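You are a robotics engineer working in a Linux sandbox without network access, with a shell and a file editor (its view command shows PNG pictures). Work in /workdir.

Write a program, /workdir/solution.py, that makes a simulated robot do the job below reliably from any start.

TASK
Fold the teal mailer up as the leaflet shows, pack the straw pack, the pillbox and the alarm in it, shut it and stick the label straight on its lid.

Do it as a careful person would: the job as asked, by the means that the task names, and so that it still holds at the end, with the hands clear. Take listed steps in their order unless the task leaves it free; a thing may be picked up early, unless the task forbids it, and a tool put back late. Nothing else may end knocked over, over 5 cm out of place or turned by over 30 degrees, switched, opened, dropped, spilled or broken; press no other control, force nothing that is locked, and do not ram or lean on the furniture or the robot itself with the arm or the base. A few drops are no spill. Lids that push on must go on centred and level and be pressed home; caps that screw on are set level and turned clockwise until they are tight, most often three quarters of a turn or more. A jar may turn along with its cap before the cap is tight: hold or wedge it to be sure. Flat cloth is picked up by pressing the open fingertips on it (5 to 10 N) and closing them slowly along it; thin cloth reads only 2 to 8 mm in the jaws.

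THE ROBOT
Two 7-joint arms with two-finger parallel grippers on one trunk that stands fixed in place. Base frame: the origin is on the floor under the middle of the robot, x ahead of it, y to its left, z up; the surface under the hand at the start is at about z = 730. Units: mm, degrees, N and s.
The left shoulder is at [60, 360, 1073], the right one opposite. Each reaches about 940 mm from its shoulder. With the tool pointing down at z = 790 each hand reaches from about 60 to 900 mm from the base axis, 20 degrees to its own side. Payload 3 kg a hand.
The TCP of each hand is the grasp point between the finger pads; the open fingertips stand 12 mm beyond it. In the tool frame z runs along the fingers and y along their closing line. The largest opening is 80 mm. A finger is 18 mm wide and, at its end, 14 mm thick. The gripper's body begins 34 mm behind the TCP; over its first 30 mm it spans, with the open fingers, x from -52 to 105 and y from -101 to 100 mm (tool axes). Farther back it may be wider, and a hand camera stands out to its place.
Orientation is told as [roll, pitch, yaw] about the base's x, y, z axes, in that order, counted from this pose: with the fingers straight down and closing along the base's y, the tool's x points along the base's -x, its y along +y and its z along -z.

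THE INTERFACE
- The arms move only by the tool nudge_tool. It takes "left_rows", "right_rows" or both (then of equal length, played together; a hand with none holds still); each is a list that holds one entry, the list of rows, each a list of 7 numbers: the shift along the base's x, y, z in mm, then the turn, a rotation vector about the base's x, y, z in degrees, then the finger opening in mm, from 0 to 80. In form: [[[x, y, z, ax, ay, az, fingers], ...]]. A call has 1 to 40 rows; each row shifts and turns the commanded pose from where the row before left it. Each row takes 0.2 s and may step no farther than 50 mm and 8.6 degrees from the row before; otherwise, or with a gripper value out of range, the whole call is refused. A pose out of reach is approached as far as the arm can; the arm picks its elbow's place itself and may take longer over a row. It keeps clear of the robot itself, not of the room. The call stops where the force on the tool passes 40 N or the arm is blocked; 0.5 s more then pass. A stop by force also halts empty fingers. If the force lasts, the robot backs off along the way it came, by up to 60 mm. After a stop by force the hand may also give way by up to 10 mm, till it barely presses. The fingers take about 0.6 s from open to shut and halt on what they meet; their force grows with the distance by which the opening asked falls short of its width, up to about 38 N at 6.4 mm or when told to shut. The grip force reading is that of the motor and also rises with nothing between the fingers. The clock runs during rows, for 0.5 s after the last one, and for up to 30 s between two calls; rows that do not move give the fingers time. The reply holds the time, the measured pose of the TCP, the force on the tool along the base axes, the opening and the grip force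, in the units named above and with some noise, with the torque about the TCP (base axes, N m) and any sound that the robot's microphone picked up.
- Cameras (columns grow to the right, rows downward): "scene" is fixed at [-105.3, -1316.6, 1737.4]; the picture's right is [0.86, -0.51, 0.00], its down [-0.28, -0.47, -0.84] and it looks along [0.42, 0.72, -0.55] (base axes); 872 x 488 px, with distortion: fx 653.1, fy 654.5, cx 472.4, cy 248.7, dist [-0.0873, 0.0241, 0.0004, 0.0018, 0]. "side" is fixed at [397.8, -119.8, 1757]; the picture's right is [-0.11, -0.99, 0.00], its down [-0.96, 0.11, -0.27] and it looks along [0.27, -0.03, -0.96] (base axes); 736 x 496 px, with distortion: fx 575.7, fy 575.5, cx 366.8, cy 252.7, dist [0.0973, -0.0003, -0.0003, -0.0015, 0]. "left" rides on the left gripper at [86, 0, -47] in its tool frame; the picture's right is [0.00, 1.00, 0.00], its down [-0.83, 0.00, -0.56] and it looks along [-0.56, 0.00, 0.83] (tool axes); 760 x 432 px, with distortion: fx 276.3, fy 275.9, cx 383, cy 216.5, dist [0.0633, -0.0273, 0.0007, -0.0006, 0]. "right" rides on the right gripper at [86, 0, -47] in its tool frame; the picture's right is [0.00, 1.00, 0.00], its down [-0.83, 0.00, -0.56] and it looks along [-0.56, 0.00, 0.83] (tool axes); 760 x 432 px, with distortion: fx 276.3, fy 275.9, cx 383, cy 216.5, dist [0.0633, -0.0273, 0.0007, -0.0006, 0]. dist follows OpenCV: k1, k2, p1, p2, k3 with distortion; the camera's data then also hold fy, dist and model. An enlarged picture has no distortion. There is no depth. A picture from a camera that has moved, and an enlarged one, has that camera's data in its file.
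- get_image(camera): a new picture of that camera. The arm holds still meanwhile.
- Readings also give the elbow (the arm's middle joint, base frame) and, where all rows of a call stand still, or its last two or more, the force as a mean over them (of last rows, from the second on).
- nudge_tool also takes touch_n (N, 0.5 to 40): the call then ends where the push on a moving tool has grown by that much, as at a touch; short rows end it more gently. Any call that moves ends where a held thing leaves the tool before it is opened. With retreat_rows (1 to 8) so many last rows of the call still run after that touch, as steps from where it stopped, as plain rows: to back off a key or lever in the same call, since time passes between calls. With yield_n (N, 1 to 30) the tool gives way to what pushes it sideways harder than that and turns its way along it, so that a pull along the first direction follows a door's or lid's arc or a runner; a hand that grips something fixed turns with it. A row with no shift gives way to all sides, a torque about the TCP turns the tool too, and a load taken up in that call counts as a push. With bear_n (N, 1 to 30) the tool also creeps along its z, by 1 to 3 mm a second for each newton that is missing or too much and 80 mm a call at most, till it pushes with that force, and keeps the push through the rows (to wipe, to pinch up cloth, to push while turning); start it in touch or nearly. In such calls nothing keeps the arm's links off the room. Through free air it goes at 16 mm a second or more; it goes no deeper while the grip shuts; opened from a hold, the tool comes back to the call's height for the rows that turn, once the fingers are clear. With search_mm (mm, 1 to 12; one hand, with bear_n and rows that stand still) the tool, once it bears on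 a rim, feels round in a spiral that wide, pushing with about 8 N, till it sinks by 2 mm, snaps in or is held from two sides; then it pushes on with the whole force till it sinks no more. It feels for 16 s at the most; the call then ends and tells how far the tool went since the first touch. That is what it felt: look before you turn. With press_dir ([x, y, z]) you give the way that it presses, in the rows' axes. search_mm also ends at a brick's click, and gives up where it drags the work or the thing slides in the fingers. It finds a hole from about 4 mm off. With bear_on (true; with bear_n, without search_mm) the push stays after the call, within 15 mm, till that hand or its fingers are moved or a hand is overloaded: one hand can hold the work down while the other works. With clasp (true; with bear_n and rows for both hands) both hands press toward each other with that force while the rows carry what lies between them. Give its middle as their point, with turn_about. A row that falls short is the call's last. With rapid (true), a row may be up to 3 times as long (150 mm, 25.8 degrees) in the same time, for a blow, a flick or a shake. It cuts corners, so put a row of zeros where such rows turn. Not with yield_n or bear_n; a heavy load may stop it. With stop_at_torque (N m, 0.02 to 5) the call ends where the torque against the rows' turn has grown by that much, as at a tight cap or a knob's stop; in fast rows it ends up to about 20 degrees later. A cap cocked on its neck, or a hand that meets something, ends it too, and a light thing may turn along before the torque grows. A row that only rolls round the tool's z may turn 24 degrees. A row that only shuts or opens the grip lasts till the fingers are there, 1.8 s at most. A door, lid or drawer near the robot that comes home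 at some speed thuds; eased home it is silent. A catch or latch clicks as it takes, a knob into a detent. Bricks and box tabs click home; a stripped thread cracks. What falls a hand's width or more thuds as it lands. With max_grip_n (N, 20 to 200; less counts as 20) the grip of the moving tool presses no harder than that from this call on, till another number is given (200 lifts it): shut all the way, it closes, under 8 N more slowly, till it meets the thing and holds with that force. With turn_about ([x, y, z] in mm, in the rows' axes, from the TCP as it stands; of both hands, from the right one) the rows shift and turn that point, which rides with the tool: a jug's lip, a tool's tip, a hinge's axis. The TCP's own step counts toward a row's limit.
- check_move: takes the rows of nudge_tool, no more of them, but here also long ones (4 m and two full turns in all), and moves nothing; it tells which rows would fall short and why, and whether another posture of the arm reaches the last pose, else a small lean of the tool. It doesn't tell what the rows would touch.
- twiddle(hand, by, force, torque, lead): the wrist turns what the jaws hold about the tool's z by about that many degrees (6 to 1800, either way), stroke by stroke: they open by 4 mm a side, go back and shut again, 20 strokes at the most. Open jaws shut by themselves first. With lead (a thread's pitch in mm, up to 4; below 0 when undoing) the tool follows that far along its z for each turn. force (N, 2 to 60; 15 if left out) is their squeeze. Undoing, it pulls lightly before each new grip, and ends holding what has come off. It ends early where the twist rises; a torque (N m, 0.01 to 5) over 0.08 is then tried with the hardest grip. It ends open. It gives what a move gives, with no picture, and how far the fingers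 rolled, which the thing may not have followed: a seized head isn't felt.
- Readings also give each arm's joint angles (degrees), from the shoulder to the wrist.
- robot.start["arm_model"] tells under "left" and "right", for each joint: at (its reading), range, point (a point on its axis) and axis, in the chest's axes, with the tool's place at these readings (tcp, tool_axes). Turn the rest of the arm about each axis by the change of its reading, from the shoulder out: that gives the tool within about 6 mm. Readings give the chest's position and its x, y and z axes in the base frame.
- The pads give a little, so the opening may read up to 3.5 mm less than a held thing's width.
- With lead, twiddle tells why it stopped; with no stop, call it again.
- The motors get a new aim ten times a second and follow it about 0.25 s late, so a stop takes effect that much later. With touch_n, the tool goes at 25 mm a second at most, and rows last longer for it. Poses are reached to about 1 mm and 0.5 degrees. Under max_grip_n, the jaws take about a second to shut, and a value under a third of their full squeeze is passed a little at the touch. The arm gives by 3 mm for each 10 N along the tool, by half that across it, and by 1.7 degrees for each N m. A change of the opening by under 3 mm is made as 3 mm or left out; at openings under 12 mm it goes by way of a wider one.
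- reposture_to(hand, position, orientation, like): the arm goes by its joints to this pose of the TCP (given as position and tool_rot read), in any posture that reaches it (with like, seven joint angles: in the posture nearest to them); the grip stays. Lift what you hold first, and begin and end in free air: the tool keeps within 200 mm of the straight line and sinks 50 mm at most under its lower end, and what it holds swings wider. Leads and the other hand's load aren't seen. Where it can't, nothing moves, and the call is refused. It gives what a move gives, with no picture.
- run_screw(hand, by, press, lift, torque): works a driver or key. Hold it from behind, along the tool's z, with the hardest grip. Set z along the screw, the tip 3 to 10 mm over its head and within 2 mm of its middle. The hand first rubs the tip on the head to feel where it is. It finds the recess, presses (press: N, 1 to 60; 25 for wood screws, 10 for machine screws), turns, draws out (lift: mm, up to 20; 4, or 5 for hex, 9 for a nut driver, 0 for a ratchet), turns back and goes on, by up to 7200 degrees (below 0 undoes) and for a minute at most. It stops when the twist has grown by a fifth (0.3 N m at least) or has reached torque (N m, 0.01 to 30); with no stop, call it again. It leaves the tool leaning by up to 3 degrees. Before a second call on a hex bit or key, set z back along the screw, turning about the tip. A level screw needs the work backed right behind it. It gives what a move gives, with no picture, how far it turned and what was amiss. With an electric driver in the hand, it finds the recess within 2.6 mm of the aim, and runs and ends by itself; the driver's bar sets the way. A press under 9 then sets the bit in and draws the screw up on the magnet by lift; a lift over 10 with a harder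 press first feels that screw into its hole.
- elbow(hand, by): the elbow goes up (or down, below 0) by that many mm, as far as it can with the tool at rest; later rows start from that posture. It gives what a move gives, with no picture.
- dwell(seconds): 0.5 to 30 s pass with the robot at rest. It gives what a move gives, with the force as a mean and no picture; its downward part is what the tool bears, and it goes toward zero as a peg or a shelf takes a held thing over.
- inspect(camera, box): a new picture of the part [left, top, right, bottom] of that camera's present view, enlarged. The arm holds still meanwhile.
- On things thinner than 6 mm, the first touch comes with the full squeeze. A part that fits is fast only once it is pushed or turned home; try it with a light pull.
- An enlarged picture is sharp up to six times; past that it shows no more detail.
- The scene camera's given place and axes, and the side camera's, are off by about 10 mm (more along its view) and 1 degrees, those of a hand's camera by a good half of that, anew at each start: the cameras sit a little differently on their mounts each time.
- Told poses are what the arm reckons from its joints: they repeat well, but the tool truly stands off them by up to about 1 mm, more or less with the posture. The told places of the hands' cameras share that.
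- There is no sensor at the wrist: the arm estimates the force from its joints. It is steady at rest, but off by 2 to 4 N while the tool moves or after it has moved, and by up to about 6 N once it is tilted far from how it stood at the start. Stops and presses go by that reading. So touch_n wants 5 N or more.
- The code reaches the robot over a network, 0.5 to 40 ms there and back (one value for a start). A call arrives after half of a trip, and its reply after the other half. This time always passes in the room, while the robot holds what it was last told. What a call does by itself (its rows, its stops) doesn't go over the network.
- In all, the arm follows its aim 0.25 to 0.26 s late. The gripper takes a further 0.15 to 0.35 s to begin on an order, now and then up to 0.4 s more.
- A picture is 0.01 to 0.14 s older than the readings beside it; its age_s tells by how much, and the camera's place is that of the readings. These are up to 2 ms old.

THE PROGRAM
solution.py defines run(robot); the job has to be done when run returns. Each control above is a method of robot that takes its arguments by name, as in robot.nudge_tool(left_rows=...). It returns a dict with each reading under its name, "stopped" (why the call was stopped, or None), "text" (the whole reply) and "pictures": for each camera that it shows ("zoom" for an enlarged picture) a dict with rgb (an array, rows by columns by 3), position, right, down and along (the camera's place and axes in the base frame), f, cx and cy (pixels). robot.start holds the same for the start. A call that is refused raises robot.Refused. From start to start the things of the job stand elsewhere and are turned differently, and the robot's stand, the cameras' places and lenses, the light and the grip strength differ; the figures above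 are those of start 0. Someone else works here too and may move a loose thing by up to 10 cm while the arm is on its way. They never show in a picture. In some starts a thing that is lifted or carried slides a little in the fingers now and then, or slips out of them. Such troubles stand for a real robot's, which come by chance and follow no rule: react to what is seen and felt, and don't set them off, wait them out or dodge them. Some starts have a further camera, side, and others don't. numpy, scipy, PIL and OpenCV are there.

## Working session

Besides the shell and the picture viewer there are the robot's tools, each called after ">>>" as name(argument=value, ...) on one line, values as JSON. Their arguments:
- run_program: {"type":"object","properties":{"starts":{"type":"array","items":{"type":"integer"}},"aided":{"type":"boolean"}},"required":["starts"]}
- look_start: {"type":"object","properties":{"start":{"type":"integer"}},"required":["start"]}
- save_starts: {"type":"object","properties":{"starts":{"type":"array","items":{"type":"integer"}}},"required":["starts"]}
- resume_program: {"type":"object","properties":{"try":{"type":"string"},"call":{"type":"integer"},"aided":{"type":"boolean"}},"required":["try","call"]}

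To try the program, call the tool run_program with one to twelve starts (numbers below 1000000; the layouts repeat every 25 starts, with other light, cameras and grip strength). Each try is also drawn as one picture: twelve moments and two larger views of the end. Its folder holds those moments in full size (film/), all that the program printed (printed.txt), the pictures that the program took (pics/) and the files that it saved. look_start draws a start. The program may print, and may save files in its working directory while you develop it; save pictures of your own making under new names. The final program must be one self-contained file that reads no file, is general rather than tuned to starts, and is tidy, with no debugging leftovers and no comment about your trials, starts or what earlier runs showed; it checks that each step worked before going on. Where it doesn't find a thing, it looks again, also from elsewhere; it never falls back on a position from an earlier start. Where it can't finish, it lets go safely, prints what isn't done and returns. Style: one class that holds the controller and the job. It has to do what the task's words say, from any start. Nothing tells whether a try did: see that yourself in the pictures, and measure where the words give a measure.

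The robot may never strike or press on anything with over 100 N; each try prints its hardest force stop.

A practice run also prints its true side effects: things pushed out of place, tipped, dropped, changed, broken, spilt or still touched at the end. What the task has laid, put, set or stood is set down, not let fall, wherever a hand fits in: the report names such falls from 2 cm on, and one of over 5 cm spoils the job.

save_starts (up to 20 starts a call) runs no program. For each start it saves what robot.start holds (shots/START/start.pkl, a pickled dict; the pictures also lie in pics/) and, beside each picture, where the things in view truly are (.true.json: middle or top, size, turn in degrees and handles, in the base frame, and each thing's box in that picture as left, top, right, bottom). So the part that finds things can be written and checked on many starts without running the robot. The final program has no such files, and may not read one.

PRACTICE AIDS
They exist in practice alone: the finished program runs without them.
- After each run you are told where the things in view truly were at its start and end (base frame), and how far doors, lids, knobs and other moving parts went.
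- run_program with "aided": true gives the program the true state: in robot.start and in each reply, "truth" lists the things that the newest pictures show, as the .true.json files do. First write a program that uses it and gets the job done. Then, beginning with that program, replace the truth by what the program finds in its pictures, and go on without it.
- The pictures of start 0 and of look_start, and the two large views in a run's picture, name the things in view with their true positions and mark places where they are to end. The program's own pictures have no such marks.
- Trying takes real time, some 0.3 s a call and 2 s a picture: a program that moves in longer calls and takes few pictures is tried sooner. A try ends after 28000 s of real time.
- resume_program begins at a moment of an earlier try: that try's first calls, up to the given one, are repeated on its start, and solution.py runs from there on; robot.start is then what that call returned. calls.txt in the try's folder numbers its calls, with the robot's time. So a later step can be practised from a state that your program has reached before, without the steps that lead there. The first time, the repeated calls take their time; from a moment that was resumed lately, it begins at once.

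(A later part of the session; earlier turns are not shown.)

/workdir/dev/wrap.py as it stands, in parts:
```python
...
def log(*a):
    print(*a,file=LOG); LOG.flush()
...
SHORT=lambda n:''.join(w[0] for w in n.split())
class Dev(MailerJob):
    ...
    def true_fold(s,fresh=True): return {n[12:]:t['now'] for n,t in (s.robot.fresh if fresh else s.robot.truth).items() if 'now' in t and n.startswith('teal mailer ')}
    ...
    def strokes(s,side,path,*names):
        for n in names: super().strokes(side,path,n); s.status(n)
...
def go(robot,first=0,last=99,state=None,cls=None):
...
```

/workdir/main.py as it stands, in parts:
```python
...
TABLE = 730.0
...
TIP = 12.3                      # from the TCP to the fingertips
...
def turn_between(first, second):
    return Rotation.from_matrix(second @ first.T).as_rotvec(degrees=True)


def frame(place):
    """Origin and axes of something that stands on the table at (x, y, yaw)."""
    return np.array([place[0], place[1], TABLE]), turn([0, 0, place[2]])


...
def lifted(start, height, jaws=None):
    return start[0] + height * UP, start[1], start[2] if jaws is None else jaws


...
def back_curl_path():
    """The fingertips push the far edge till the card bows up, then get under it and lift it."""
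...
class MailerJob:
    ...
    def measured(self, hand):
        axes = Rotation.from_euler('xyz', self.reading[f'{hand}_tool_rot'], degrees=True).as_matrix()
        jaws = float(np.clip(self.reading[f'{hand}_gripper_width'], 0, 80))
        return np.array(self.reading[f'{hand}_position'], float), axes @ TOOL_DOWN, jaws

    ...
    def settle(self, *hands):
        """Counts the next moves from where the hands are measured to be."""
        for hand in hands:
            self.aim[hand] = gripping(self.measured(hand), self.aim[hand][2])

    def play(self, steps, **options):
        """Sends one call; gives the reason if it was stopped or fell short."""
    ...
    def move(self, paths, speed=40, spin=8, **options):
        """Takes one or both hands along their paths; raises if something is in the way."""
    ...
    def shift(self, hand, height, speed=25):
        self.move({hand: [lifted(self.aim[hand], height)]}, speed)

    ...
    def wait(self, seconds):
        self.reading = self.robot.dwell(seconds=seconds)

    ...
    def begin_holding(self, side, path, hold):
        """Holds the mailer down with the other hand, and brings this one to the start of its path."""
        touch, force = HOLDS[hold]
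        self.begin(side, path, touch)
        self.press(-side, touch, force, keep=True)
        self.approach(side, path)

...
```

>>> run_program(starts=[1,5,7,8], aided=true)

```text
start 1: the program ran to its end; ended at 362 s after 165 calls; force stops 2, the hardest at 40 N; side effects: none; picture: runs/063_start1/film.png
truly, at the start (base frame, mm): teal mailer middle [587.0, 11.0, 731.0], turned -77.0 degrees; straw pack middle [718.0, 434.0, 738.0], turned -97.0 degrees; teal mailer inside top [591.0, 12.0, 733.0], turned -77.0 degrees; pillbox middle [807.0, 318.0, 738.0], turned 124.0 degrees; alarm middle [572.0, 371.0, 737.0], turned -153.0 degrees; label middle [725.0, -372.0, 805.0], turned -102.0 degrees; teal mailer left inner wall middle [544.0, 200.0, 731.0], turned to -0.0 degrees (shut 90.0, open 0.0); teal mailer left wall top middle [552.0, 167.0, 731.0], turned to -0.0 degrees (shut 90.0, open 0.0); teal mailer left outer wall middle [559.0, 133.0, 731.0], turned to -0.0 degrees (shut 90.0, open 0.0); teal mailer left front ear middle [483.0, 103.0, 731.0], turned to -0.0 degrees (shut 90.0, open 0.0); teal mailer front wall middle [506.0, -7.0, 731.0], turned to 0.0 degrees (shut 90.0, open 0.0); teal mailer right front ear middle [532.0, -116.0, 731.0], turned to -0.0 degrees (shut 90.0, open 0.0); teal mailer left back ear middle [642.0, 139.0, 731.0], turned to 0.0 degrees (shut 90.0, open 0.0); teal mailer right outer wall middle [614.0, -111.0, 731.0], turned to -0.0 degrees (shut 90.0, open 0.0); teal mailer left lid wing middle [724.0, 150.0, 731.0], turned to 0.0 degrees (shut 90.0, open 0.0); teal mailer right wall top middle [622.0, -145.0, 731.0], turned to -0.0 degrees (shut 90.0, open 0.0)
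truly, at the end (base frame, mm): teal mailer middle [466.0, 4.0, 732.0], turned -58.0 degrees; straw pack middle [718.0, 434.0, 738.0], turned -97.0 degrees; teal mailer inside top [469.0, 7.0, 733.0], turned -58.0 degrees; pillbox middle [807.0, 318.0, 738.0], turned 124.0 degrees; alarm middle [572.0, 371.0, 737.0], turned -153.0 degrees; label middle [725.0, -372.0, 805.0], turned -102.0 degrees; teal mailer right front ear middle [479.0, -121.0, 761.0], turned to -4.1 degrees (shut 90.0, open 0.0); teal mailer left front ear middle [358.0, 69.0, 761.0], turned to -4.1 degrees (shut 90.0, open 0.0); teal mailer right wall top middle [551.0, -131.0, 732.0], turned to 0.5 degrees (shut 90.0, open 0.0); teal mailer right inner wall middle [570.0, -159.0, 732.0], turned to -0.0 degrees (shut 90.0, open 0.0); teal mailer right outer wall middle [533.0, -101.0, 732.0], turned to 0.1 degrees (shut 90.0, open 0.0); teal mailer left wall top middle [380.0, 140.0, 732.0], turned to 0.0 degrees (shut 90.0, open 0.0); teal mailer left inner wall middle [362.0, 168.0, 732.0], turned to 0.0 degrees (shut 90.0, open 0.0); teal mailer left outer wall middle [399.0, 110.0, 732.0], turned to 0.0 degrees (shut 90.0, open 0.0); teal mailer left back ear middle [475.0, 143.0, 732.0], turned to 0.1 degrees (shut 90.0, open 0.0); teal mailer right back ear middle [595.0, -47.0, 732.0], turned to 0.1 degrees (shut 90.0, open 0.0)
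truly, parts that move: teal mailer left inner wall turns from 90 (shut) to 0 (open) degrees: -0 at the start, -0 to -0 on the way, 0 at the end; teal mailer left wall top turns from 90 (shut) to 0 (open) degrees: -0 at the start, -0 to 0.1 on the way, 0 at the end; teal mailer left outer wall turns from 90 (shut) to 0 (open) degrees: -0 at the start, -0 to 0.1 on the way, 0 at the end; teal mailer left front ear turns from 90 (shut) to 0 (open) degrees: -0 at the start, -16.1 to -0 on the way, -4.1 at the end; teal mailer front wall turns from 90 (shut) to 0 (open) degrees: 0 at the start, 0 to 142.2 on the way, 84.1 at the end; teal mailer right front ear turns from 90 (shut) to 0 (open) degrees: -0 at the start, -16.1 to 0.3 on the way, -4.1 at the end; teal mailer left back ear turns from 90 (shut) to 0 (open) degrees: 0 at the start, 0 to 0.5 on the way, 0.1 at the end; teal mailer right outer wall turns from 90 (shut) to 0 (open) degrees: -0 at the start, -0 to 0.1 on the way, 0.1 at the end
Interrupted: stopped in row 5 (right hand): the force on the tool passed its limit at 40 N (the readings are from after the stop); the commanded pose is now the measured one
Interrupted: stopped in row 5 (right hand): the force on the tool passed its limit at 40 N (the readings are from after the stop); the commanded pose is now the measured one
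Gave up (no success in 3 tries). Not done: loosen the back; raise the back wall; loosen the right side; loosen the left side; fold in the right back ear; fold in the right front ear; fold in the left back ear; fold in the left front ear; roll the right side over; roll the left side over; fold the tuck flap; fold the right wing; fold the left wing; pack the straw pack; pack the pillbox; pack the alarm; raise the lid; shut the lid; stick the label on; smooth the label down.

start 5: the program ran to its end; ended at 360 s after 165 calls; force stops 0; side effects: none; picture: runs/063_start5/film.png
truly, at the start (base frame, mm): teal mailer middle [583.0, 80.0, 731.0], turned -106.0 degrees; straw pack middle [879.0, 338.0, 738.0], turned -15.0 degrees; teal mailer inside top [587.0, 79.0, 733.0], turned -106.0 degrees; pillbox middle [749.0, 490.0, 738.0], turned -140.0 degrees; alarm middle [636.0, 408.0, 737.0], turned 0.0 degrees; label middle [660.0, -339.0, 805.0], turned -106.0 degrees; teal mailer right back ear middle [631.0, -50.0, 731.0], turned to 0.0 degrees (shut 90.0, open 0.0); teal mailer right lid wing middle [713.0, -65.0, 731.0], turned to 0.0 degrees (shut 90.0, open 0.0); teal mailer right outer wall middle [549.0, -41.0, 731.0], turned to -0.0 degrees (shut 90.0, open 0.0); teal mailer back wall middle [663.0, 58.0, 731.0], turned to -0.0 degrees (shut 90.0, open 0.0); teal mailer right wall top middle [540.0, -74.0, 731.0], turned to -0.0 degrees (shut 90.0, open 0.0); teal mailer right inner wall middle [531.0, -107.0, 731.0], turned to -0.0 degrees (shut 90.0, open 0.0); teal mailer lid middle [741.0, 36.0, 731.0], turned to -0.0 degrees (shut 90.0, open 0.0); teal mailer right front ear middle [474.0, -7.0, 731.0], turned to -0.0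 degrees (shut 90.0, open 0.0); teal mailer tuck flap middle [816.0, 15.0, 731.0], turned to -0.0 degrees (shut 90.0, open 0.0); teal mailer front wall middle [503.0, 102.0, 731.0], turned to 0.0 degrees (shut 90.0, open 0.0)
truly, at the end (base frame, mm): teal mailer middle [461.0, 67.0, 747.0], turned -68.0 degrees; straw pack middle [702.0, 535.0, 747.0], turned 89.0 degrees; teal mailer inside top [465.0, 69.0, 747.0], turned -68.0 degrees; pillbox middle [750.0, 489.0, 738.0], turned -140.0 degrees; alarm middle [636.0, 408.0, 737.0], turned 0.0 degrees; label middle [660.0, -339.0, 805.0], turned -106.0 degrees; teal mailer right front ear middle [462.0, -54.0, 791.0], turned to -0.7 degrees (shut 90.0, open 0.0); teal mailer left front ear middle [377.0, 154.0, 791.0], turned to -0.7 degrees (shut 90.0, open 0.0); teal mailer right wall top middle [521.0, -81.0, 747.0], turned to 0.4 degrees (shut 90.0, open 0.0); teal mailer right inner wall middle [534.0, -112.0, 747.0], turned to -0.0 degrees (shut 90.0, open 0.0); teal mailer right outer wall middle [508.0, -49.0, 747.0], turned to 0.0 degrees (shut 90.0, open 0.0); teal mailer left wall top middle [401.0, 215.0, 747.0], turned to -0.0 degrees (shut 90.0, open 0.0); teal mailer left inner wall middle [388.0, 247.0, 747.0], turned to -0.0 degrees (shut 90.0, open 0.0); teal mailer left outer wall middle [414.0, 183.0, 747.0], turned to 0.1 degrees (shut 90.0, open 0.0); teal mailer front wall middle [420.0, 50.0, 792.0], turned to 82.4 degrees (shut 90.0, open 0.0); teal mailer right back ear middle [577.0, -7.0, 732.0], turned to 0.0 degrees (shut 90.0, open 0.0)
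truly, parts that move: teal mailer right back ear turns from 90 (shut) to 0 (open) degrees: 0 at the start, 0 to 0.1 on the way, 0 at the end; teal mailer right lid wing turns from 90 (shut) to 0 (open) degrees: 0 at the start, 0 to 0.1 on the way, 0 at the end; teal mailer right outer wall turns from 90 (shut) to 0 (open) degrees: -0 at the start, -0 to 0.1 on the way, 0 at the end; teal mailer back wall turns from 90 (shut) to 0 (open) degrees: -0 at the start, -0 to 42.7 on the way, 16.3 at the end; teal mailer right wall top turns from 90 (shut) to 0 (open) degrees: -0 at the start, -0 to 0.5 on the way, 0.4 at the end; teal mailer right inner wall turns from 90 (shut) to 0 (open) degrees: -0 at the start, -0 to -0 on the way, -0 at the end; teal mailer lid turns from 90 (shut) to 0 (open) degrees: -0 at the start, -0 to 23.9 on the way, 20.1 at the end; teal mailer right front ear turns from 90 (shut) to 0 (open) degrees: -0 at the start, -11.4 to 0.1 on the way, -0.7 at the end
Gave up (no success in 3 tries). Not done: loosen the back; raise the back wall; loosen the right side; loosen the left side; fold in the right back ear; fold in the right front ear; fold in the left back ear; fold in the left front ear; roll the right side over; roll the left side over; fold the tuck flap; fold the right wing; fold the left wing; pack the straw pack; pack the pillbox; pack the alarm; raise the lid; shut the lid; stick the label on; smooth the label down.

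start 7: the program ran to its end; ended at 361 s after 180 calls; force stops 1, the hardest at 40 N; side effects: none; picture: runs/063_start7/film.png
truly, at the start (base frame, mm): teal mailer middle [451.0, -75.0, 731.0], turned -94.0 degrees; straw pack middle [593.0, 173.0, 738.0], turned -101.0 degrees; teal mailer inside top [455.0, -75.0, 733.0], turned -94.0 degrees; pillbox middle [715.0, 296.0, 738.0], turned 106.0 degrees; alarm middle [525.0, 284.0, 737.0], turned -1.0 degrees; label middle [631.0, -442.0, 805.0], turned -120.0 degrees; teal mailer right back ear middle [525.0, -193.0, 731.0], turned to 0.0 degrees (shut 90.0, open 0.0); teal mailer right lid wing middle [608.0, -192.0, 731.0], turned to 0.0 degrees (shut 90.0, open 0.0); teal mailer right outer wall middle [442.0, -200.0, 731.0], turned to -0.0 degrees (shut 90.0, open 0.0); teal mailer right wall top middle [440.0, -235.0, 731.0], turned to -0.0 degrees (shut 90.0, open 0.0); teal mailer right inner wall middle [438.0, -268.0, 731.0], turned to -0.0 degrees (shut 90.0, open 0.0); teal mailer back wall middle [534.0, -81.0, 731.0], turned to -0.0 degrees (shut 90.0, open 0.0); teal mailer lid middle [615.0, -87.0, 731.0], turned to -0.0 degrees (shut 90.0, open 0.0); teal mailer tuck flap middle [693.0, -92.0, 731.0], turned to -0.0 degrees (shut 90.0, open 0.0); teal mailer left inner wall middle [465.0, 118.0, 731.0], turned to -0.0 degrees (shut 90.0, open 0.0); teal mailer right front ear middle [362.0, -182.0, 731.0], turned to -0.0 degrees (shut 90.0, open 0.0)
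truly, at the end (base frame, mm): teal mailer middle [407.0, 23.0, 746.0], turned -79.0 degrees; straw pack middle [622.0, 385.0, 738.0], turned -90.0 degrees; teal mailer inside top [411.0, 24.0, 747.0], turned -79.0 degrees; pillbox middle [715.0, 296.0, 738.0], turned 106.0 degrees; alarm middle [442.0, 350.0, 737.0], turned -91.0 degrees; label middle [631.0, -442.0, 805.0], turned -120.0 degrees; teal mailer right front ear middle [386.0, -96.0, 791.0], turned to -0.6 degrees (shut 90.0, open 0.0); teal mailer left front ear middle [342.0, 125.0, 791.0], turned to -0.6 degrees (shut 90.0, open 0.0); teal mailer right inner wall middle [446.0, -167.0, 747.0], turned to -0.0 degrees (shut 90.0, open 0.0); teal mailer right wall top middle [439.0, -133.0, 747.0], turned to 0.5 degrees (shut 90.0, open 0.0); teal mailer right outer wall middle [432.0, -99.0, 746.0], turned to 0.1 degrees (shut 90.0, open 0.0); teal mailer left wall top middle [376.0, 180.0, 746.0], turned to 0.0 degrees (shut 90.0, open 0.0); teal mailer left inner wall middle [369.0, 213.0, 746.0], turned to -0.0 degrees (shut 90.0, open 0.0); teal mailer left outer wall middle [383.0, 146.0, 746.0], turned to 0.0 degrees (shut 90.0, open 0.0); teal mailer front wall middle [364.0, 15.0, 792.0], turned to 83.7 degrees (shut 90.0, open 0.0); teal mailer right back ear middle [507.0, -71.0, 732.0], turned to 0.1 degrees (shut 90.0, open 0.0)
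truly, parts that move: teal mailer right back ear turns from 90 (shut) to 0 (open) degrees: 0 at the start, 0 to 0.1 on the way, 0.1 at the end; teal mailer right lid wing turns from 90 (shut) to 0 (open) degrees: 0 at the start, 0 to 0 on the way, 0 at the end; teal mailer right outer wall turns from 90 (shut) to 0 (open) degrees: -0 at the start, -0 to 0.1 on the way, 0.1 at the end; teal mailer right wall top turns from 90 (shut) to 0 (open) degrees: -0 at the start, -0 to 0.6 on the way, 0.5 at the end; teal mailer right inner wall turns from 90 (shut) to 0 (open) degrees: -0 at the start, -0 to -0 on the way, -0 at the end; teal mailer back wall turns from 90 (shut) to 0 (open) degrees: -0 at the start, -0 to 44.7 on the way, 16.3 at the end; teal mailer lid turns from 90 (shut) to 0 (open) degrees: -0 at the start, -0.5 to 13.7 on the way, 13.7 at the end; teal mailer tuck flap turns from 90 (shut) to 0 (open) degrees: -0 at the start, -0 to 31.9 on the way, 20.4 at the end
Interrupted: stopped in row 6 (right hand): the force on the tool passed its limit at 40 N (the readings are from after the stop); the commanded pose is now the measured one
Gave up (no success in 3 tries). Not done: loosen the back; raise the back wall; loosen the right side; loosen the left side; fold in the right back ear; fold in the right front ear; fold in the left back ear; fold in the left front ear; roll the right side over; roll the left side over; fold the tuck flap; fold the right wing; fold the left wing; pack the straw pack; pack the pillbox; pack the alarm; raise the lid; shut the lid; stick the label on; smooth the label down.

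start 8: the program ran to its end; ended at 361 s after 165 calls; force stops 0; side effects: none; picture: runs/063_start8/film.png
truly, at the start (base frame, mm): teal mailer middle [585.0, -21.0, 731.0], turned -127.0 degrees; straw pack middle [843.0, 367.0, 738.0], turned 17.0 degrees; teal mailer inside top [588.0, -24.0, 733.0], turned -127.0 degrees; pillbox middle [678.0, 228.0, 738.0], turned -9.0 degrees; alarm middle [682.0, 307.0, 737.0], turned 148.0 degrees; label middle [738.0, -353.0, 805.0], turned -72.0 degrees; teal mailer left front ear middle [588.0, 118.0, 731.0], turned to -0.0 degrees (shut 90.0, open 0.0); teal mailer right wall top middle [489.0, -149.0, 731.0], turned to -0.0 degrees (shut 90.0, open 0.0); teal mailer right inner wall middle [468.0, -176.0, 731.0], turned to -0.0 degrees (shut 90.0, open 0.0); teal mailer right outer wall middle [510.0, -121.0, 731.0], turned to -0.0 degrees (shut 90.0, open 0.0); teal mailer right back ear middle [582.0, -160.0, 731.0], turned to 0.0 degrees (shut 90.0, open 0.0); teal mailer left inner wall middle [702.0, 133.0, 731.0], turned to -0.0 degrees (shut 90.0, open 0.0); teal mailer left wall top middle [682.0, 106.0, 731.0], turned to -0.0 degrees (shut 90.0, open 0.0); teal mailer right front ear middle [452.0, -62.0, 731.0], turned to -0.0 degrees (shut 90.0, open 0.0); teal mailer left outer wall middle [661.0, 78.0, 731.0], turned to -0.0 degrees (shut 90.0, open 0.0); teal mailer front wall middle [519.0, 29.0, 731.0], turned to 0.0 degrees (shut 90.0, open 0.0)
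truly, at the end (base frame, mm): teal mailer middle [521.0, 8.0, 741.0], turned -49.0 degrees; straw pack middle [843.0, 367.0, 738.0], turned 17.0 degrees; teal mailer inside top [524.0, 11.0, 742.0], turned -49.0 degrees; pillbox middle [599.0, 439.0, 738.0], turned -90.0 degrees; alarm middle [682.0, 307.0, 737.0], turned 148.0 degrees; label middle [738.0, -353.0, 805.0], turned -72.0 degrees; teal mailer right front ear middle [556.0, -110.0, 780.0], turned to -4.1 degrees (shut 90.0, open 0.0); teal mailer left front ear middle [409.0, 61.0, 780.0], turned to -4.1 degrees (shut 90.0, open 0.0); teal mailer right wall top middle [625.0, -113.0, 742.0], turned to 0.4 degrees (shut 90.0, open 0.0); teal mailer right inner wall middle [647.0, -139.0, 742.0], turned to -0.0 degrees (shut 90.0, open 0.0); teal mailer right outer wall middle [602.0, -87.0, 741.0], turned to 0.6 degrees (shut 90.0, open 0.0); teal mailer left wall top middle [416.0, 129.0, 741.0], turned to 0.0 degrees (shut 90.0, open 0.0); teal mailer left inner wall middle [394.0, 155.0, 741.0], turned to -0.0 degrees (shut 90.0, open 0.0); teal mailer left outer wall middle [439.0, 103.0, 741.0], turned to 0.0 degrees (shut 90.0, open 0.0); teal mailer front wall middle [484.0, -23.0, 781.0], turned to 84.1 degrees (shut 90.0, open 0.0); teal mailer left back ear middle [508.0, 146.0, 732.0], turned to 0.0 degrees (shut 90.0, open 0.0)
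truly, parts that move: teal mailer left front ear turns from 90 (shut) to 0 (open) degrees: -0 at the start, -16.1 to -0 on the way, -4.1 at the end; teal mailer right wall top turns from 90 (shut) to 0 (open) degrees: -0 at the start, -0 to 0.5 on the way, 0.4 at the end; teal mailer right inner wall turns from 90 (shut) to 0 (open) degrees: -0 at the start, -0 to -0 on the way, -0 at the end; teal mailer right outer wall turns from 90 (shut) to 0 (open) degrees: -0 at the start, -0 to 0.6 on the way, 0.6 at the end; teal mailer right back ear turns from 90 (shut) to 0 (open) degrees: 0 at the start, 0 to 0.1 on the way, 0 at the end; teal mailer left inner wall turns from 90 (shut) to 0 (open) degrees: -0 at the start, -0 to -0 on the way, -0 at the end; teal mailer left wall top turns from 90 (shut) to 0 (open) degrees: -0 at the start, -0 to 0.1 on the way, 0 at the end; teal mailer right front ear turns from 90 (shut) to 0 (open) degrees: -0 at the start, -16.1 to -0 on the way, -4.1 at the end
Gave up (no success in 3 tries). Not done: loosen the back; raise the back wall; loosen the right side; loosen the left side; fold in the right back ear; fold in the right front ear; fold in the left back ear; fold in the left front ear; roll the right side over; roll the left side over; fold the tuck flap; fold the right wing; fold the left wing; pack the straw pack; pack the pillbox; pack the alarm; raise the lid; shut the lid; stick the label on; smooth the label down.
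```

```bash
cd /workdir; cut -c1-190 runs/063_start1/log.txt | head -70
```

```text
STEP 0 find the things call 0 t 0.0
      find straw pack 8 [718.8 437.2  82. ] err [ 0.8  3.2 -1. ]
      find pillbox 8 [806.8 316.5 123.8] err [-0.2 -1.5 -0.2]
      find alarm 8 [572.5 370.8  26. ] err [ 0.5 -0.2 -1. ]
      find label 8 [ 725.2 -371.8 -101. ] err [0.2 0.2 1. ]
STEP 1 make room call 13 t 12.2
   plan edge 380.0 584.0 leaflet [918.  92. -94.] blank [586.4  11.6 -77.3] wall [460.   0. -60.] tray [540 -60 -90] lid [480   0 -90]
      jaws c14 [ 0.6 -0.  -0. ]   
      jaws c15 [ 0.6 -0.  -0. ]   
      WRONG pillbox [542. 594. 173.] [807.0, 318.0, 738.0]
   look c18 t33 [586.2  12.5 -77.2] err [ 1.6 -0.  -0.1] share 1.00  cpu 1
STEP 2 raise the front wall call 18 t 33.3
   push [586.2  12.5 -77.2] -> [460.   0. -60.]
      STOP call 23 stopped in row 5 (right hand): the force on the tool passed its limit at 40 N (the readings are from after the stop); the commande
   INTERRUPTED stopped in row 5 (right hand): the force on the tool passed its limit at 40 N (the readings are from ['push_blank:1698', 'move:1029']
      at c23 l[-149   69    1] e[0 0 0] F[0 0 0] g0/16 r[149 -70   1] e[0 0 0] F[1 1 2] g6/3 [ 1.5  0.2 -0.1]   
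      jaws c24 l[-150   68    1] e[-1 -1  0] F[0 0 0] g25/0 r[149 -70   0] e[0 0 0] F[0 1 0] g0/0 [-0.6 -6.5  1.7]   
      WRONG pillbox [532. 600. 165.] [807.0, 318.0, 738.0]
   look c29 t52 [578.6  12.6 -75.4] err [ 1.3  0.6 -0. ] share 1.00  cpu 1
   push [578.6  12.6 -75.4] -> [460.   0. -60.]
      STOP call 34 stopped in row 5 (right hand): the force on the tool passed its limit at 40 N (the readings are from after the stop); the commande
   INTERRUPTED stopped in row 5 (right hand): the force on the tool passed its limit at 40 N (the readings are from ['push_blank:1698', 'move:1029']
      at c34 l[-151   71    0] e[0 0 0] F[0 1 1] g0/17 r[151 -72   0] e[0 0 0] F[ 0 -1  1] g10/0 [ 1.2  0.8 -0.1]   
      jaws c35 l[-151   72    1] e[0 0 0] F[0 1 0] g25/0 r[151 -73   0] e[0 0 0] F[1 1 0] g0/0 [ 2.3 -3.5  1.6]   
      WRONG pillbox [540. 596. 165.] [807.0, 318.0, 738.0]
   look c40 t70 [574.6  10.4 -73.7] err [ 1.2  1.1 -0.1] share 1.00  cpu 1
   push [574.6  10.4 -73.7] -> [460.   0. -60.]
      pushed c48 l[-152   74    1] e[ 0  0 -1] F[1 1 1] g0/18 r[153 -73   1] e[0 1 0] F[0 0 0] g0/17 [0.  5.7 0.9]   
      jaws c49 l[-152   74    1] e[ 0  0 -1] F[1 1 1] g25/0 r[153 -73   1] e[0 1 0] F[0 0 0] g0/18 [1.8 1.8 2.8]   
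      jaws c51 r[153 -73   1] e[0 0 0] F[-1  0  0] g25/0 [1.8 1.3 3.1]   
      WRONG straw pack [720. 445.  83.] [718.0, 434.0, 738.0]
      WRONG alarm [820.8 300.  130. ] [572.0, 371.0, 737.0]
   look c55 t98 [461.3   0.1 -57. ] err [ 1.6  0.5 -0. ] share 0.99  cpu 1
      posture right [  21    1   -1  130   15   51 -105] -> [ -21    1   42  130   15   51 -104] miss 42
      posture right [  21    1   -1  130   15   51 -105] -> [ -55    3   76  130   12   51 -102] miss 10
      posture right [ -45    1   65  130   14   51 -103] -> [-67  30  90 130 -23  53 -77] miss 1
      bear c63 r F[ 1 -9 25] [ 1.4  0.5 -0.1]   
      approach c65 l[-58 -87  22] e[1 0 1] F[0 0 2] g80/0 r F[ 1 -9 24] [ 0.9  0.9 -0.2]   
      touch c66 l[-57 -74   7] e[ 1 -1  1] F[ 0 -1  0] g80/0 r F[ 1 -8 23] [ 0.9  0.9 -0.2]   
      lift c67 l[-57 -38  54] e[ 1 -2  1] F[-1 -3  2] g30/2 r F[ 2 -1 24] [ 0.5  5.3 -1.2] fw 83  
      bend c68 l[-56   4  32] e[ 2 -2  4] F[-3 -3 12] g30/2 r F[ 2  0 24] [ 0.5  5.3 -1.2] rfe -11 lfe -11 fw 141  
      leave c70 l[-57 -53 101] e[ 1 -1 -1] F[1 1 1] g30/0 r F[ 2  0 23] [ 0.5  5.3 -1.2] rfe -4 fw 84 lfe -4  
      WRONG straw pack [717.8 443.   83. ] [718.0, 434.0, 738.0]
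      WRONG alarm [819. 298. 136.] [572.0, 371.0, 737.0]
   look c76 t158 [464.8   2.9 -58.1] err [ 1.   0.8 -0.2] share 0.90 *fw 85/84 rfe 0/-4 lfe 0/-4 cpu 2
STEP 3 loosen the back call 76 t 157.5
      posture left [  3 -29  29 159  32  41 -58] -> [ 17 -26  15 160  22  38 -51] miss 1
      bear c82 r F[ 2 -7 21] [ 1.   0.8 -0.1] rfe -4 lfe -4  
      approach c84 l[  0 289  14] e[0 1 2] F[0 1 0] g70/0 r F[ 1 -5 21] [ 1.   0.8 -0.1] rfe -4 lfe -4  
      hover c85 l[  0 288   5] e[0 0 0] F[1 1 0] g70/0 r F[ 1 -4 20] [ 1.   0.8 -0.1] rfe -4 lfe -4  
      bear c87 l[ -1 289  -1] e[0 0 0] F[-2 -2  8] g70/1 r F[ 1 -4 19] [ 1.   0.8 -0.1] rfe -4 lfe -4  
      touch c94 l[  0 280   1] e[0 4 0] F[0 6 0] g70/0 r F[ 1 -5 21] [1.3 1.3 0.1] rfe -4 lfe -4  
      bow c96 l[ -1 292  17] e[-1 -1  1] F[0 1 0] g70/0 r F[ 1 -5 20] [0.9 1.2 0.2] rfe -4 lfe -4  
      wedge c97 l[  0 270   6] e[0 0 0] F[ 1  2 -1] g70/0 r F[ 1 -4 19] [0.9 1.2 0.2] rfe -4 lfe -4  
      hook c98 l[  0 254  51] e[0 0 1] F[ 1  1 -1] g70/0 r F[ 1 -4 20] [0.9 1.2 0.2] rfe -4 lfe -4  
      lift c99 l[ -1 162 164] e[-1  0  0] F[0 2 0] g70/0 r F[ 1 -5 20] [0.9 1.5 0.1] rfe -4 lfe -4  
      leave c100 l[ -1 295 139] e[-1  0  1] F[ 0  0 -1] g70/0 r F[ 1 -4 20] [0.9 1.5 0.1] rfe -4 lfe -4  
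      WRONG straw pack [718.5 440.   83. ] [718.0, 434.0, 738.0]
      WRONG alarm [817.  299.8 136. ] [572.0, 371.0, 737.0]
   look c106 t225 [465.4   3.  -58. ] err [0.6 1.  0.1] share 0.90 fw 85/84 *bw -1/0 *l 1/-0 *tf 0/-1 rfe 0/-4 lfe 0/-4 cpu 2
      bear c111 r F[ 4 -6 21] [0.6 1.  0. ] rfe -4 lfe -4  
      approach c113 l[  0 288  11] e[ 0  0 -1] F[1 1 1] g70/0 r F[ 3 -5 20] [0.6 1.  0. ] rfe -4 lfe -4  
      hover c114 l[  0 288   3] e[ 0 -1 -1] F[0 1 2] g70/0 r F[ 3 -5 21] [0.6 1.  0. ] rfe -4 lfe -4  
      bear c116 l[  0 288  -1] e[0 0 0] F[-3  0  7] g70/1 r F[ 3 -5 20] [0.6 1.  0. ] rfe -4 lfe -4  
      touch c123 l[ -1 281   1] e[-1  4  0] F[1 6 0] g69/0 r F[ 3 -5 21] [0.4 1.1 0.1] rfe -4 lfe -4  
      bow c125 l[ -1 292  17] e[-1  0  1] F[0 0 0] g70/0 r F[ 2 -4 20] [-0.2  1.2  0.3] rfe -4 lfe -4  
      wedge c126 l[  0 270   7] e[0 0 1] F[ 0  2 -1] g70/0 r F[ 2 -4 20] [-0.1  1.4  0.1] rfe -4 lfe -4  
      hook c127 l[  0 254  51] e[0 0 1] F[ 0  1 -1] g70/0 r F[ 2 -4 20] [-0.1  1.4  0.1] rfe -4 lfe -4  
      lift c128 l[  0 162 165] e[0 0 1] F[ 1  2 -1] g70/0 r F[ 1 -3 19] [-0.1  1.4  0.1] rfe -4 lfe -4  
      leave c129 l[ -1 295 139] e[0 0 1] F[ 0  1 -1] g70/0 r F[ 1 -3 19] [-0.1  1.4  0.1] rfe -4 lfe -4  
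```

```bash
cd /workdir; for s in 5 7 8; do echo == $s; sed -n '/STEP 3/,$p' runs/063_start$s/log.txt | cut -c1-170 | head -15; done
```

```text
== 5
STEP 3 loosen the back call 71 t 151.3
      posture left [ 85 -75 -68 160 -64  71   0] -> [ 64 -46 -50 164 -36  46 -20] miss 2
      posture left [ 62 -44 -48 164 -34  45 -22] -> [ 37 -35 -18 166  -3  39 -43] miss 0
      posture right [  0   4  27 129  14  48 -97] -> [ -9   4  36 129  14  48 -96] miss 8
      bear c79 r F[ 3 -5 20] [ 0.8  1.4 -0.4]   
      approach c81 l[  1 288  12] e[1 0 0] F[-1  0  1] g70/0 r F[ 5 -5 23] [ 0.6  1.5 -0.3]   
      hover c82 l[  1 289   4] e[1 1 0] F[-2  0  0] g70/0 r F[ 4 -4 20] [ 0.6  1.5 -0.3]   
      bear c84 l[  1 289   0] e[0 0 0] F[-2 -2  7] g70/0 r F[ 5 -4 22] [ 0.6  1.5 -0.3]   
      touch c91 l[ -1 280   2] e[-1  4  1] F[-2  9 -1] g70/0 r F[ 4 -5 23] [ 0.5  1.3 -0.1]   
      bow c93 l[ -1 291  17] e[-1 -1  1] F[-1 -2 -1] g70/0 r F[ 3 -7 20] [0.2 0.6 0.2] tf 13  
      wedge c94 l[ -2 274   9] e[-2  4  3] F[ 1 10  1] g70/0 r F[ 3 -7 21] [-0.   0.7  0.3] tf 19  
      hook c95 l[ -2 256  53] e[-2  2  2] F[-1  4  1] g70/0 r F[ 3 -7 21] [-0.   0.7  0.3] tf 32 l 10  
      lift c96 l[ -2 161 164] e[-2 -1  0] F[ 0  2 -1] g70/0 r F[ 3 -6 20] [-0.   0.7  0.3] tf 22 bw 38 l 24  
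      leave c97 l[ -2 294 139] e[-2 -2  0] F[-2  0 -1] g70/0 r F[ 2 -4 21] [-0.5  0.9  0.3] bw 14 tf 15  
      WRONG alarm [722. 472.  30.] [636.0, 408.0, 737.0]
== 7
STEP 3 loosen the back call 97 t 186.9
      posture right [ -38  -21   61  144   40   52 -107] -> [ -7 -12  31 145  26  46 -96] miss 0
      posture right [ -7 -12  31 145  26  46 -96] -> [ 18 -11   7 146  19  44 -91] miss 0
      bear c104 r F[ 1 -2 21] [-0.5  0.7 -0.4]   
      approach c106 l[  0 288  12] e[0 0 0] F[-1  0  0] g70/0 r F[ 0  0 20] [-0.5  1.  -0.2]   
      hover c107 l[  0 288   4] e[0 0 0] F[-1  0 -1] g70/0 r F[ 0  0 20] [-0.5  1.  -0.2]   
      bear c109 l[  1 288   0] e[0 0 0] F[-2 -3  8] g70/0 r F[ 1  0 22] [-0.5  1.  -0.2]   
      STOP call 116 stopped in row 6 (right hand): the force on the tool passed its limit at 40 N (the readings are from after the stop); the commande
   INTERRUPTED stopped in row 6 (right hand): the force on the tool passed its limit at 40 N (the readings are from ['crease:1773', 'follow_path:1765', 'strokes:1044', 'w
      at c116 l[ -1 281   3] e[0 0 0] F[-1  1 -1] g70/0 r F[-1  2  3] [-1.1 -0.7 -0.1]   
      WRONG pillbox [410. 556. 169.] [715.0, 296.0, 738.0]
   look c122 t229 [405.4  20.6 -78.7] err [-0.2  0.7 -0.2] share 0.99 fw 84/84 *bw -0/-0 *l 0/0 *tf 1/-0 cpu 2
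      bear c127 r F[ 2 -4 22] [-0.5  0.5 -0.2]   
      approach c129 l[  0 288  13] e[0 0 1] F[-1  1 -1] g70/0 r F[ 2 -3 21] [-0.5  0.5 -0.2]   
      hover c130 l[  0 288   5] e[0 0 1] F[-1  0 -2] g70/0 r F[ 1 -3 21] [-0.5  0.5 -0.2]   
== 8
STEP 3 loosen the back call 74 t 156.9
      posture left [ -5 -20  32 152  30  39 -60] -> [ 33 -18  -7 154  10  35 -45] miss 1
      posture right [-57  59  89 117 -51  69 -62] -> [-44  21  66 121  -9  52 -89] miss 1
      posture right [-44  20  65 121  -8  52 -90] -> [   0   10   18  121   12   52 -104] miss 0
      bear c82 r F[ 1 -6 22] [-0.2  1.1  0.2] rfe -4 lfe -4  
      approach c84 l[  0 288  12] e[ 0 -1  0] F[0 1 0] g70/0 r F[ 1 -4 20] [-0.2  1.1  0.2] rfe -4 lfe -4  
      hover c85 l[  0 287   5] e[ 0 -1  0] F[-1  1  0] g70/0 r F[ 1 -5 20] [-0.2  1.1  0.2] rfe -4 lfe -4  
      bear c87 l[  0 287   0] e[0 0 0] F[-1 -2  7] g70/0 r F[ 2 -5 22] [-0.2  1.1  0.2] rfe -4 lfe -4  
      touch c94 l[  0 281   1] e[0 4 1] F[ 2 10  0] g70/0 r F[ 1 -5 22] [-0.2  1.5  0.2] rfe -4 lfe -4  
      bow c96 l[ -1 293  17] e[-1  1  0] F[0 1 0] g70/0 r F[ 1 -5 20] [-0.4  1.3  0.4] tf 11 rfe -4 lfe -4  
      wedge c97 l[ -1 276  10] e[-2  7  4] F[ 2 10  1] g70/0 r F[ 1 -6 22] [-0.4  1.3  0.4] tf 16 rfe -4 lfe -4  
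      hook c98 l[ -1 257  52] e[-1  3  2] F[1 5 1] g70/0 r F[ 1 -6 22] [-0.4  1.3  0.4] tf 28 l 10 rfe -4 lfe -4  
      lift c99 l[ -1 161 165] e[-1  0  1] F[-1  1  0] g70/0 r F[ 1 -7 24] [-0.2  1.5  0.6] tf 20 bw 34 l 31 rfe -4 lfe -4  
      leave c100 l[ -1 295 140] e[-1  0  1] F[0 0 1] g70/0 r F[ 1 -4 21] [-0.2  1.5  0.6] bw 11 tf 14 rfe -4 lfe -4  
   look c106 t228 [517.9   5.3 -49.5] err [-0.3 -0.1  0.2] share 0.64 fw 86/84 *bw -2/11 *l 14/31 *tf 12/14 rfe 0/-4 lfe 0/-4 cpu 2
```

```bash
cd /workdir; grep -n "" runs/063_start1/calls.txt | sed -n '74,80p' | cut -c1-150; cat > solution.py <<'E'
import sys; sys.path.insert(0,'/workdir/dev')
from wrap import *
class X(Dev):
    def z(s,h,tag=''):
        o,M=frame(s.place); tcp,ax,g=s.measured(h); F=np.array(s.reading[h+'_wrist_force'])@M
        log(tag,h[0],(tcp+TIP*ax[:,2]-o)@M,'cmd',(s.aim[h][0]+TIP*s.aim[h][1][:,2]-o)@M,'F',F,'tilt',turn_between(s.aim[h][1],ax)@M,{SHORT(n):v for n,v in s.true_fold().items() if 0.3<abs(v)<60 and 'ear' not in n})
    def curl_back(s):
        path=back_curl_path(); s.begin_holding(-1,path,'floor'); h='left'
        s.strokes(-1,path,'hover'); s.z(h,'hover')
        s.settle(h); s.move({h:[lifted(s.aim[h],TABLE+TIP+0.3-s.aim[h][0][2])]},1); s.z(h,'low')
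        s.play([{h:s.aim[h]}]*4,bear_n=7,press_dir=[0,0,-1.]); s.z(h,'bear'); s.settle(h)
        s.wait(.5); s.z(h,'wait')
        for d in [.7]*6+[-.7]*3: s.shift(h,d,1); s.z(h,'step')
        o,M=frame(s.place)
        for d in [-3,-3,-2,-1.5,-1.5,-1.5]:
            a=s.aim[h]; s.move({h:[(a[0]+d*M[:,1],a[1],a[2])]},1); s.z(h,'in')
        for d in [-.7,-.7,1,1,1,2,3,4]: s.shift(h,d,1); s.z(h,'up')
        raise RuntimeError('x')
def run(robot): go(robot,3,4,'063_start1',X)
E
```

```text
74:74 157.5 s nudge_tool
75:75 157.6 s get_image
76:76 157.7 s get_image
77:77 160.8 s reposture_to
78:78 164.5 s nudge_tool
79:79 166.0 s nudge_tool
80:80 167.2 s nudge_tool
```

>>> resume_program(try="063_start1", call=76, aided=true)

```text
start 1: the program ran to its end; ended at 205 s after 37 calls; force stops 2, the hardest at 40 N; side effects: none; picture: runs/064_start1/film.png
truly, at the start (base frame, mm): teal mailer middle [587.0, 11.0, 731.0], turned -77.0 degrees; straw pack middle [718.0, 434.0, 738.0], turned -97.0 degrees; teal mailer inside top [591.0, 12.0, 733.0], turned -77.0 degrees; pillbox middle [807.0, 318.0, 738.0], turned 124.0 degrees; alarm middle [572.0, 371.0, 737.0], turned -153.0 degrees; label middle [725.0, -372.0, 805.0], turned -102.0 degrees; teal mailer left inner wall middle [544.0, 200.0, 731.0], turned to -0.0 degrees (shut 90.0, open 0.0); teal mailer left wall top middle [552.0, 167.0, 731.0], turned to -0.0 degrees (shut 90.0, open 0.0); teal mailer left outer wall middle [559.0, 133.0, 731.0], turned to -0.0 degrees (shut 90.0, open 0.0); teal mailer left front ear middle [483.0, 103.0, 731.0], turned to -0.0 degrees (shut 90.0, open 0.0); teal mailer front wall middle [506.0, -7.0, 731.0], turned to 0.0 degrees (shut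 90.0, open 0.0); teal mailer right front ear middle [532.0, -116.0, 731.0], turned to -0.0 degrees (shut 90.0, open 0.0); teal mailer left back ear middle [642.0, 139.0, 731.0], turned to 0.0 degrees (shut 90.0, open 0.0); teal mailer right outer wall middle [614.0, -111.0, 731.0], turned to -0.0 degrees (shut 90.0, open 0.0); teal mailer left lid wing middle [724.0, 150.0, 731.0], turned to 0.0 degrees (shut 90.0, open 0.0); teal mailer right wall top middle [622.0, -145.0, 731.0], turned to -0.0 degrees (shut 90.0, open 0.0)
truly, at the end (base frame, mm): teal mailer middle [466.0, 3.0, 732.0], turned -58.0 degrees; straw pack middle [718.0, 434.0, 738.0], turned -97.0 degrees; teal mailer inside top [469.0, 5.0, 733.0], turned -58.0 degrees; pillbox middle [807.0, 318.0, 738.0], turned 124.0 degrees; alarm middle [572.0, 371.0, 737.0], turned -153.0 degrees; label middle [725.0, -372.0, 805.0], turned -102.0 degrees; teal mailer front wall middle [420.0, -26.0, 763.0], turned to 84.3 degrees (shut 90.0, open 0.0); teal mailer right front ear middle [478.0, -122.0, 761.0], turned to -4.2 degrees (shut 90.0, open 0.0); teal mailer left front ear middle [359.0, 69.0, 761.0], turned to -4.2 degrees (shut 90.0, open 0.0); teal mailer tuck flap middle [672.0, 131.0, 732.0], turned to 1.1 degrees (shut 90.0, open 0.0); teal mailer back wall middle [537.0, 47.0, 732.0], turned to 0.0 degrees (shut 90.0, open 0.0); teal mailer right outer wall middle [532.0, -103.0, 732.0], turned to 0.0 degrees (shut 90.0, open 0.0); teal mailer lid middle [606.0, 90.0, 732.0], turned to -0.0 degrees (shut 90.0, open 0.0); teal mailer left outer wall middle [400.0, 109.0, 732.0], turned to -0.0 degrees (shut 90.0, open 0.0); teal mailer right back ear middle [595.0, -49.0, 732.0], turned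 to 0.1 degrees (shut 90.0, open 0.0); teal mailer right wall top middle [551.0, -133.0, 732.0], turned to 0.5 degrees (shut 90.0, open 0.0)
truly, parts that move: teal mailer left inner wall turns from 90 (shut) to 0 (open) degrees: -0 at the start, -0 to -0 on the way, 0 at the end; teal mailer left wall top turns from 90 (shut) to 0 (open) degrees: -0 at the start, -0 to 0.1 on the way, 0.1 at the end; teal mailer left outer wall turns from 90 (shut) to 0 (open) degrees: -0 at the start, -0 to 0.1 on the way, -0 at the end; teal mailer left front ear turns from 90 (shut) to 0 (open) degrees: -0 at the start, -16.1 to -0 on the way, -4.2 at the end; teal mailer front wall turns from 90 (shut) to 0 (open) degrees: 0 at the start, 0 to 142.2 on the way, 84.3 at the end; teal mailer right front ear turns from 90 (shut) to 0 (open) degrees: -0 at the start, -16.1 to 0.3 on the way, -4.2 at the end; teal mailer left back ear turns from 90 (shut) to 0 (open) degrees: 0 at the start, 0 to 0.5 on the way, 0.1 at the end; teal mailer right outer wall turns from 90 (shut) to 0 (open) degrees: -0 at the start, -0 to 0.1 on the way, 0 at the end
(partial run: steps 3..3 only)
Gave up (x). Not done: loosen the back.
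```

```bash
cd /workdir; cut -c1-170 runs/064*/log.txt | tail -n +4
```

```text
      approach c84 l[  0 289  13] e[0 0 1] F[1 1 0] g70/0 r F[ 2 -7 23] [ 1.   0.8 -0.1] rfe -4 lfe -4  
      hover c85 l[ -1 288   4] e[-1  0  0] F[1 1 0] g70/0 r F[ 2 -6 22] [ 1.   0.8 -0.1] rfe -4 lfe -4  
hover l [ -0.7 288.    4.3] cmd [ -0.  288.3   4. ] F [0.7 0.6 0. ] tilt [-0.  -0.1 -0.2] {'rwt': 0.6}
low l [ -0.5 288.3   1.1] cmd [ -0.7 288.    0.3] F [ 1.2  0.6 -0.3] tilt [0. 0. 0.] {'rwt': 0.6}
bear l [ -0.3 288.1  -0.7] cmd [ -0.7 288.    0.3] F [ 0.3 -3.   7.2] tilt [-0.1  0.1 -0. ] {'rwt': 0.6}
wait l [ -0.3 288.1  -0.7] cmd [ -0.3 288.1  -0.7] F [ 0.2 -2.9  7.1] tilt [0. 0. 0.] {'rwt': 0.6}
step l [ -0.2 288.1  -0.7] cmd [ -0.3 288.1   0. ] F [ 1.4 -2.1  5.6] tilt [0. 0. 0.] {'rwt': 0.6}
step l [ -0.2 288.1  -0.7] cmd [ -0.3 288.1   0.7] F [ 1.5 -2.2  5.6] tilt [0. 0. 0.] {'rwt': 0.6}
step l [ -0.2 288.   -0.7] cmd [ -0.3 288.1   1.4] F [ 1.7 -1.6  3.6] tilt [0. 0. 0.] {'rwt': 0.6}
step l [ -0.4 288.1  -0.7] cmd [ -0.3 288.1   2.1] F [ 2.9 -1.2  1.7] tilt [-0.   0.   0.1] {'rwt': 0.6}
step l [ -0.6 288.4  -0.7] cmd [ -0.3 288.1   2.8] F [ 3.1 -1.6  2. ] tilt [-0.   0.   0.1] {'rwt': 0.6}
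step l [ -0.5 288.6  -0.5] cmd [ -0.3 288.1   3.5] F [ 2.1  0.6 -0.4] tilt [ 0.1 -0.1  0. ] {'rwt': 0.6}
step l [ -0.3 288.4  -0.8] cmd [ -0.3 288.1   2.8] F [2.2 0.7 1.7] tilt [ 0.1 -0.2  0. ] {'rwt': 0.6}
step l [ -0.4 288.3  -0.8] cmd [ -0.3 288.1   2.1] F [2.6 1.4 1.1] tilt [ 0.1 -0.   0. ] {'rwt': 0.6}
step l [ -0.4 288.3  -0.9] cmd [ -0.3 288.1   1.4] F [2.1 1.1 3.3] tilt [ 0.1 -0.   0. ] {'rwt': 0.6}
in l [ -0.7 287.3  -0.7] cmd [ -0.3 285.1   1.4] F [2.  3.2 2.6] tilt [ 0.2 -0.  -0.1] {'rwt': 0.5}
in l [ -0.8 283.8  -0.8] cmd [ -0.3 282.1   1.4] F [1.1 4.8 4.5] tilt [ 0.2 -0.  -0.2] {'rwt': 0.5}
in l [ -0.3 282.5  -0.8] cmd [ -0.3 280.1   1.4] F [0.3 5.  4.5] tilt [ 0.2 -0.  -0.2] {'rwt': 0.5}
in l [ -0.6 281.   -1. ] cmd [ -0.3 278.6   1.4] F [-0.3  3.6  6. ] tilt [ 0.1 -0.  -0.2] {'rwt': 0.5}
in l [ -0.5 280.8  -0.9] cmd [ -0.3 277.1   1.4] F [1.7 7.3 4. ] tilt [ 0.3 -0.   0. ] {'rwt': 0.5}
in l [ -0.6 280.7  -0.9] cmd [ -0.3 275.6   1.4] F [1.1 9.2 3.5] tilt [ 0.4 -0.   0.1] {'rwt': 0.5}
up l [ -0.6 280.7  -0.9] cmd [ -0.3 275.6   0.7] F [ 0.2 10.4  5.2] tilt [ 0.4 -0.   0.1] {'rwt': 0.5}
up l [ -0.6 280.7  -0.9] cmd [ -0.3 275.6   0. ] F [-0.1 10.5  5.2] tilt [ 0.4 -0.   0.1] {'rwt': 0.5}
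up l [ -0.6 280.7  -0.9] cmd [ -0.3 275.6   1. ] F [ 0.7 11.2  2.8] tilt [ 0.4 -0.   0.1] {'rwt': 0.5}
up l [ -0.6 280.7  -0.9] cmd [ -0.3 275.6   2. ] F [ 2.1 10.1  1.3] tilt [ 0.4 -0.   0.1] {'rwt': 0.5}
up l [ -0.9 280.4  -0.4] cmd [ -0.3 275.6   3. ] F [ 1.3 10.2 -0.2] tilt [ 0.4 -0.   0.2] {'rwt': 0.5}
up l [ -1.1 280.5   1. ] cmd [ -0.3 275.6   5. ] F [ 0.1 11.7 -0.4] tilt [ 0.4 -0.   0.2] {'l': 0.4, 'rwt': 0.5}
up l [ -1.2 280.2   4.2] cmd [ -0.3 275.6   8. ] F [-1.3  9.2 -0.4] tilt [ 0.3 -0.   0.2] {'bw': 0.6, 'l': 0.9, 'rwt': 0.5}
up l [ -1.2 280.1   7.8] cmd [ -0.3 275.6  12. ] F [-0.8  8.2 -0.4] tilt [ 0.3 -0.   0.2] {'bw': 1.2, 'l': 1.5, 'rwt': 0.5}
FAILED loosen the back RuntimeError('x')
END call 113 t 204.7 real 76
```

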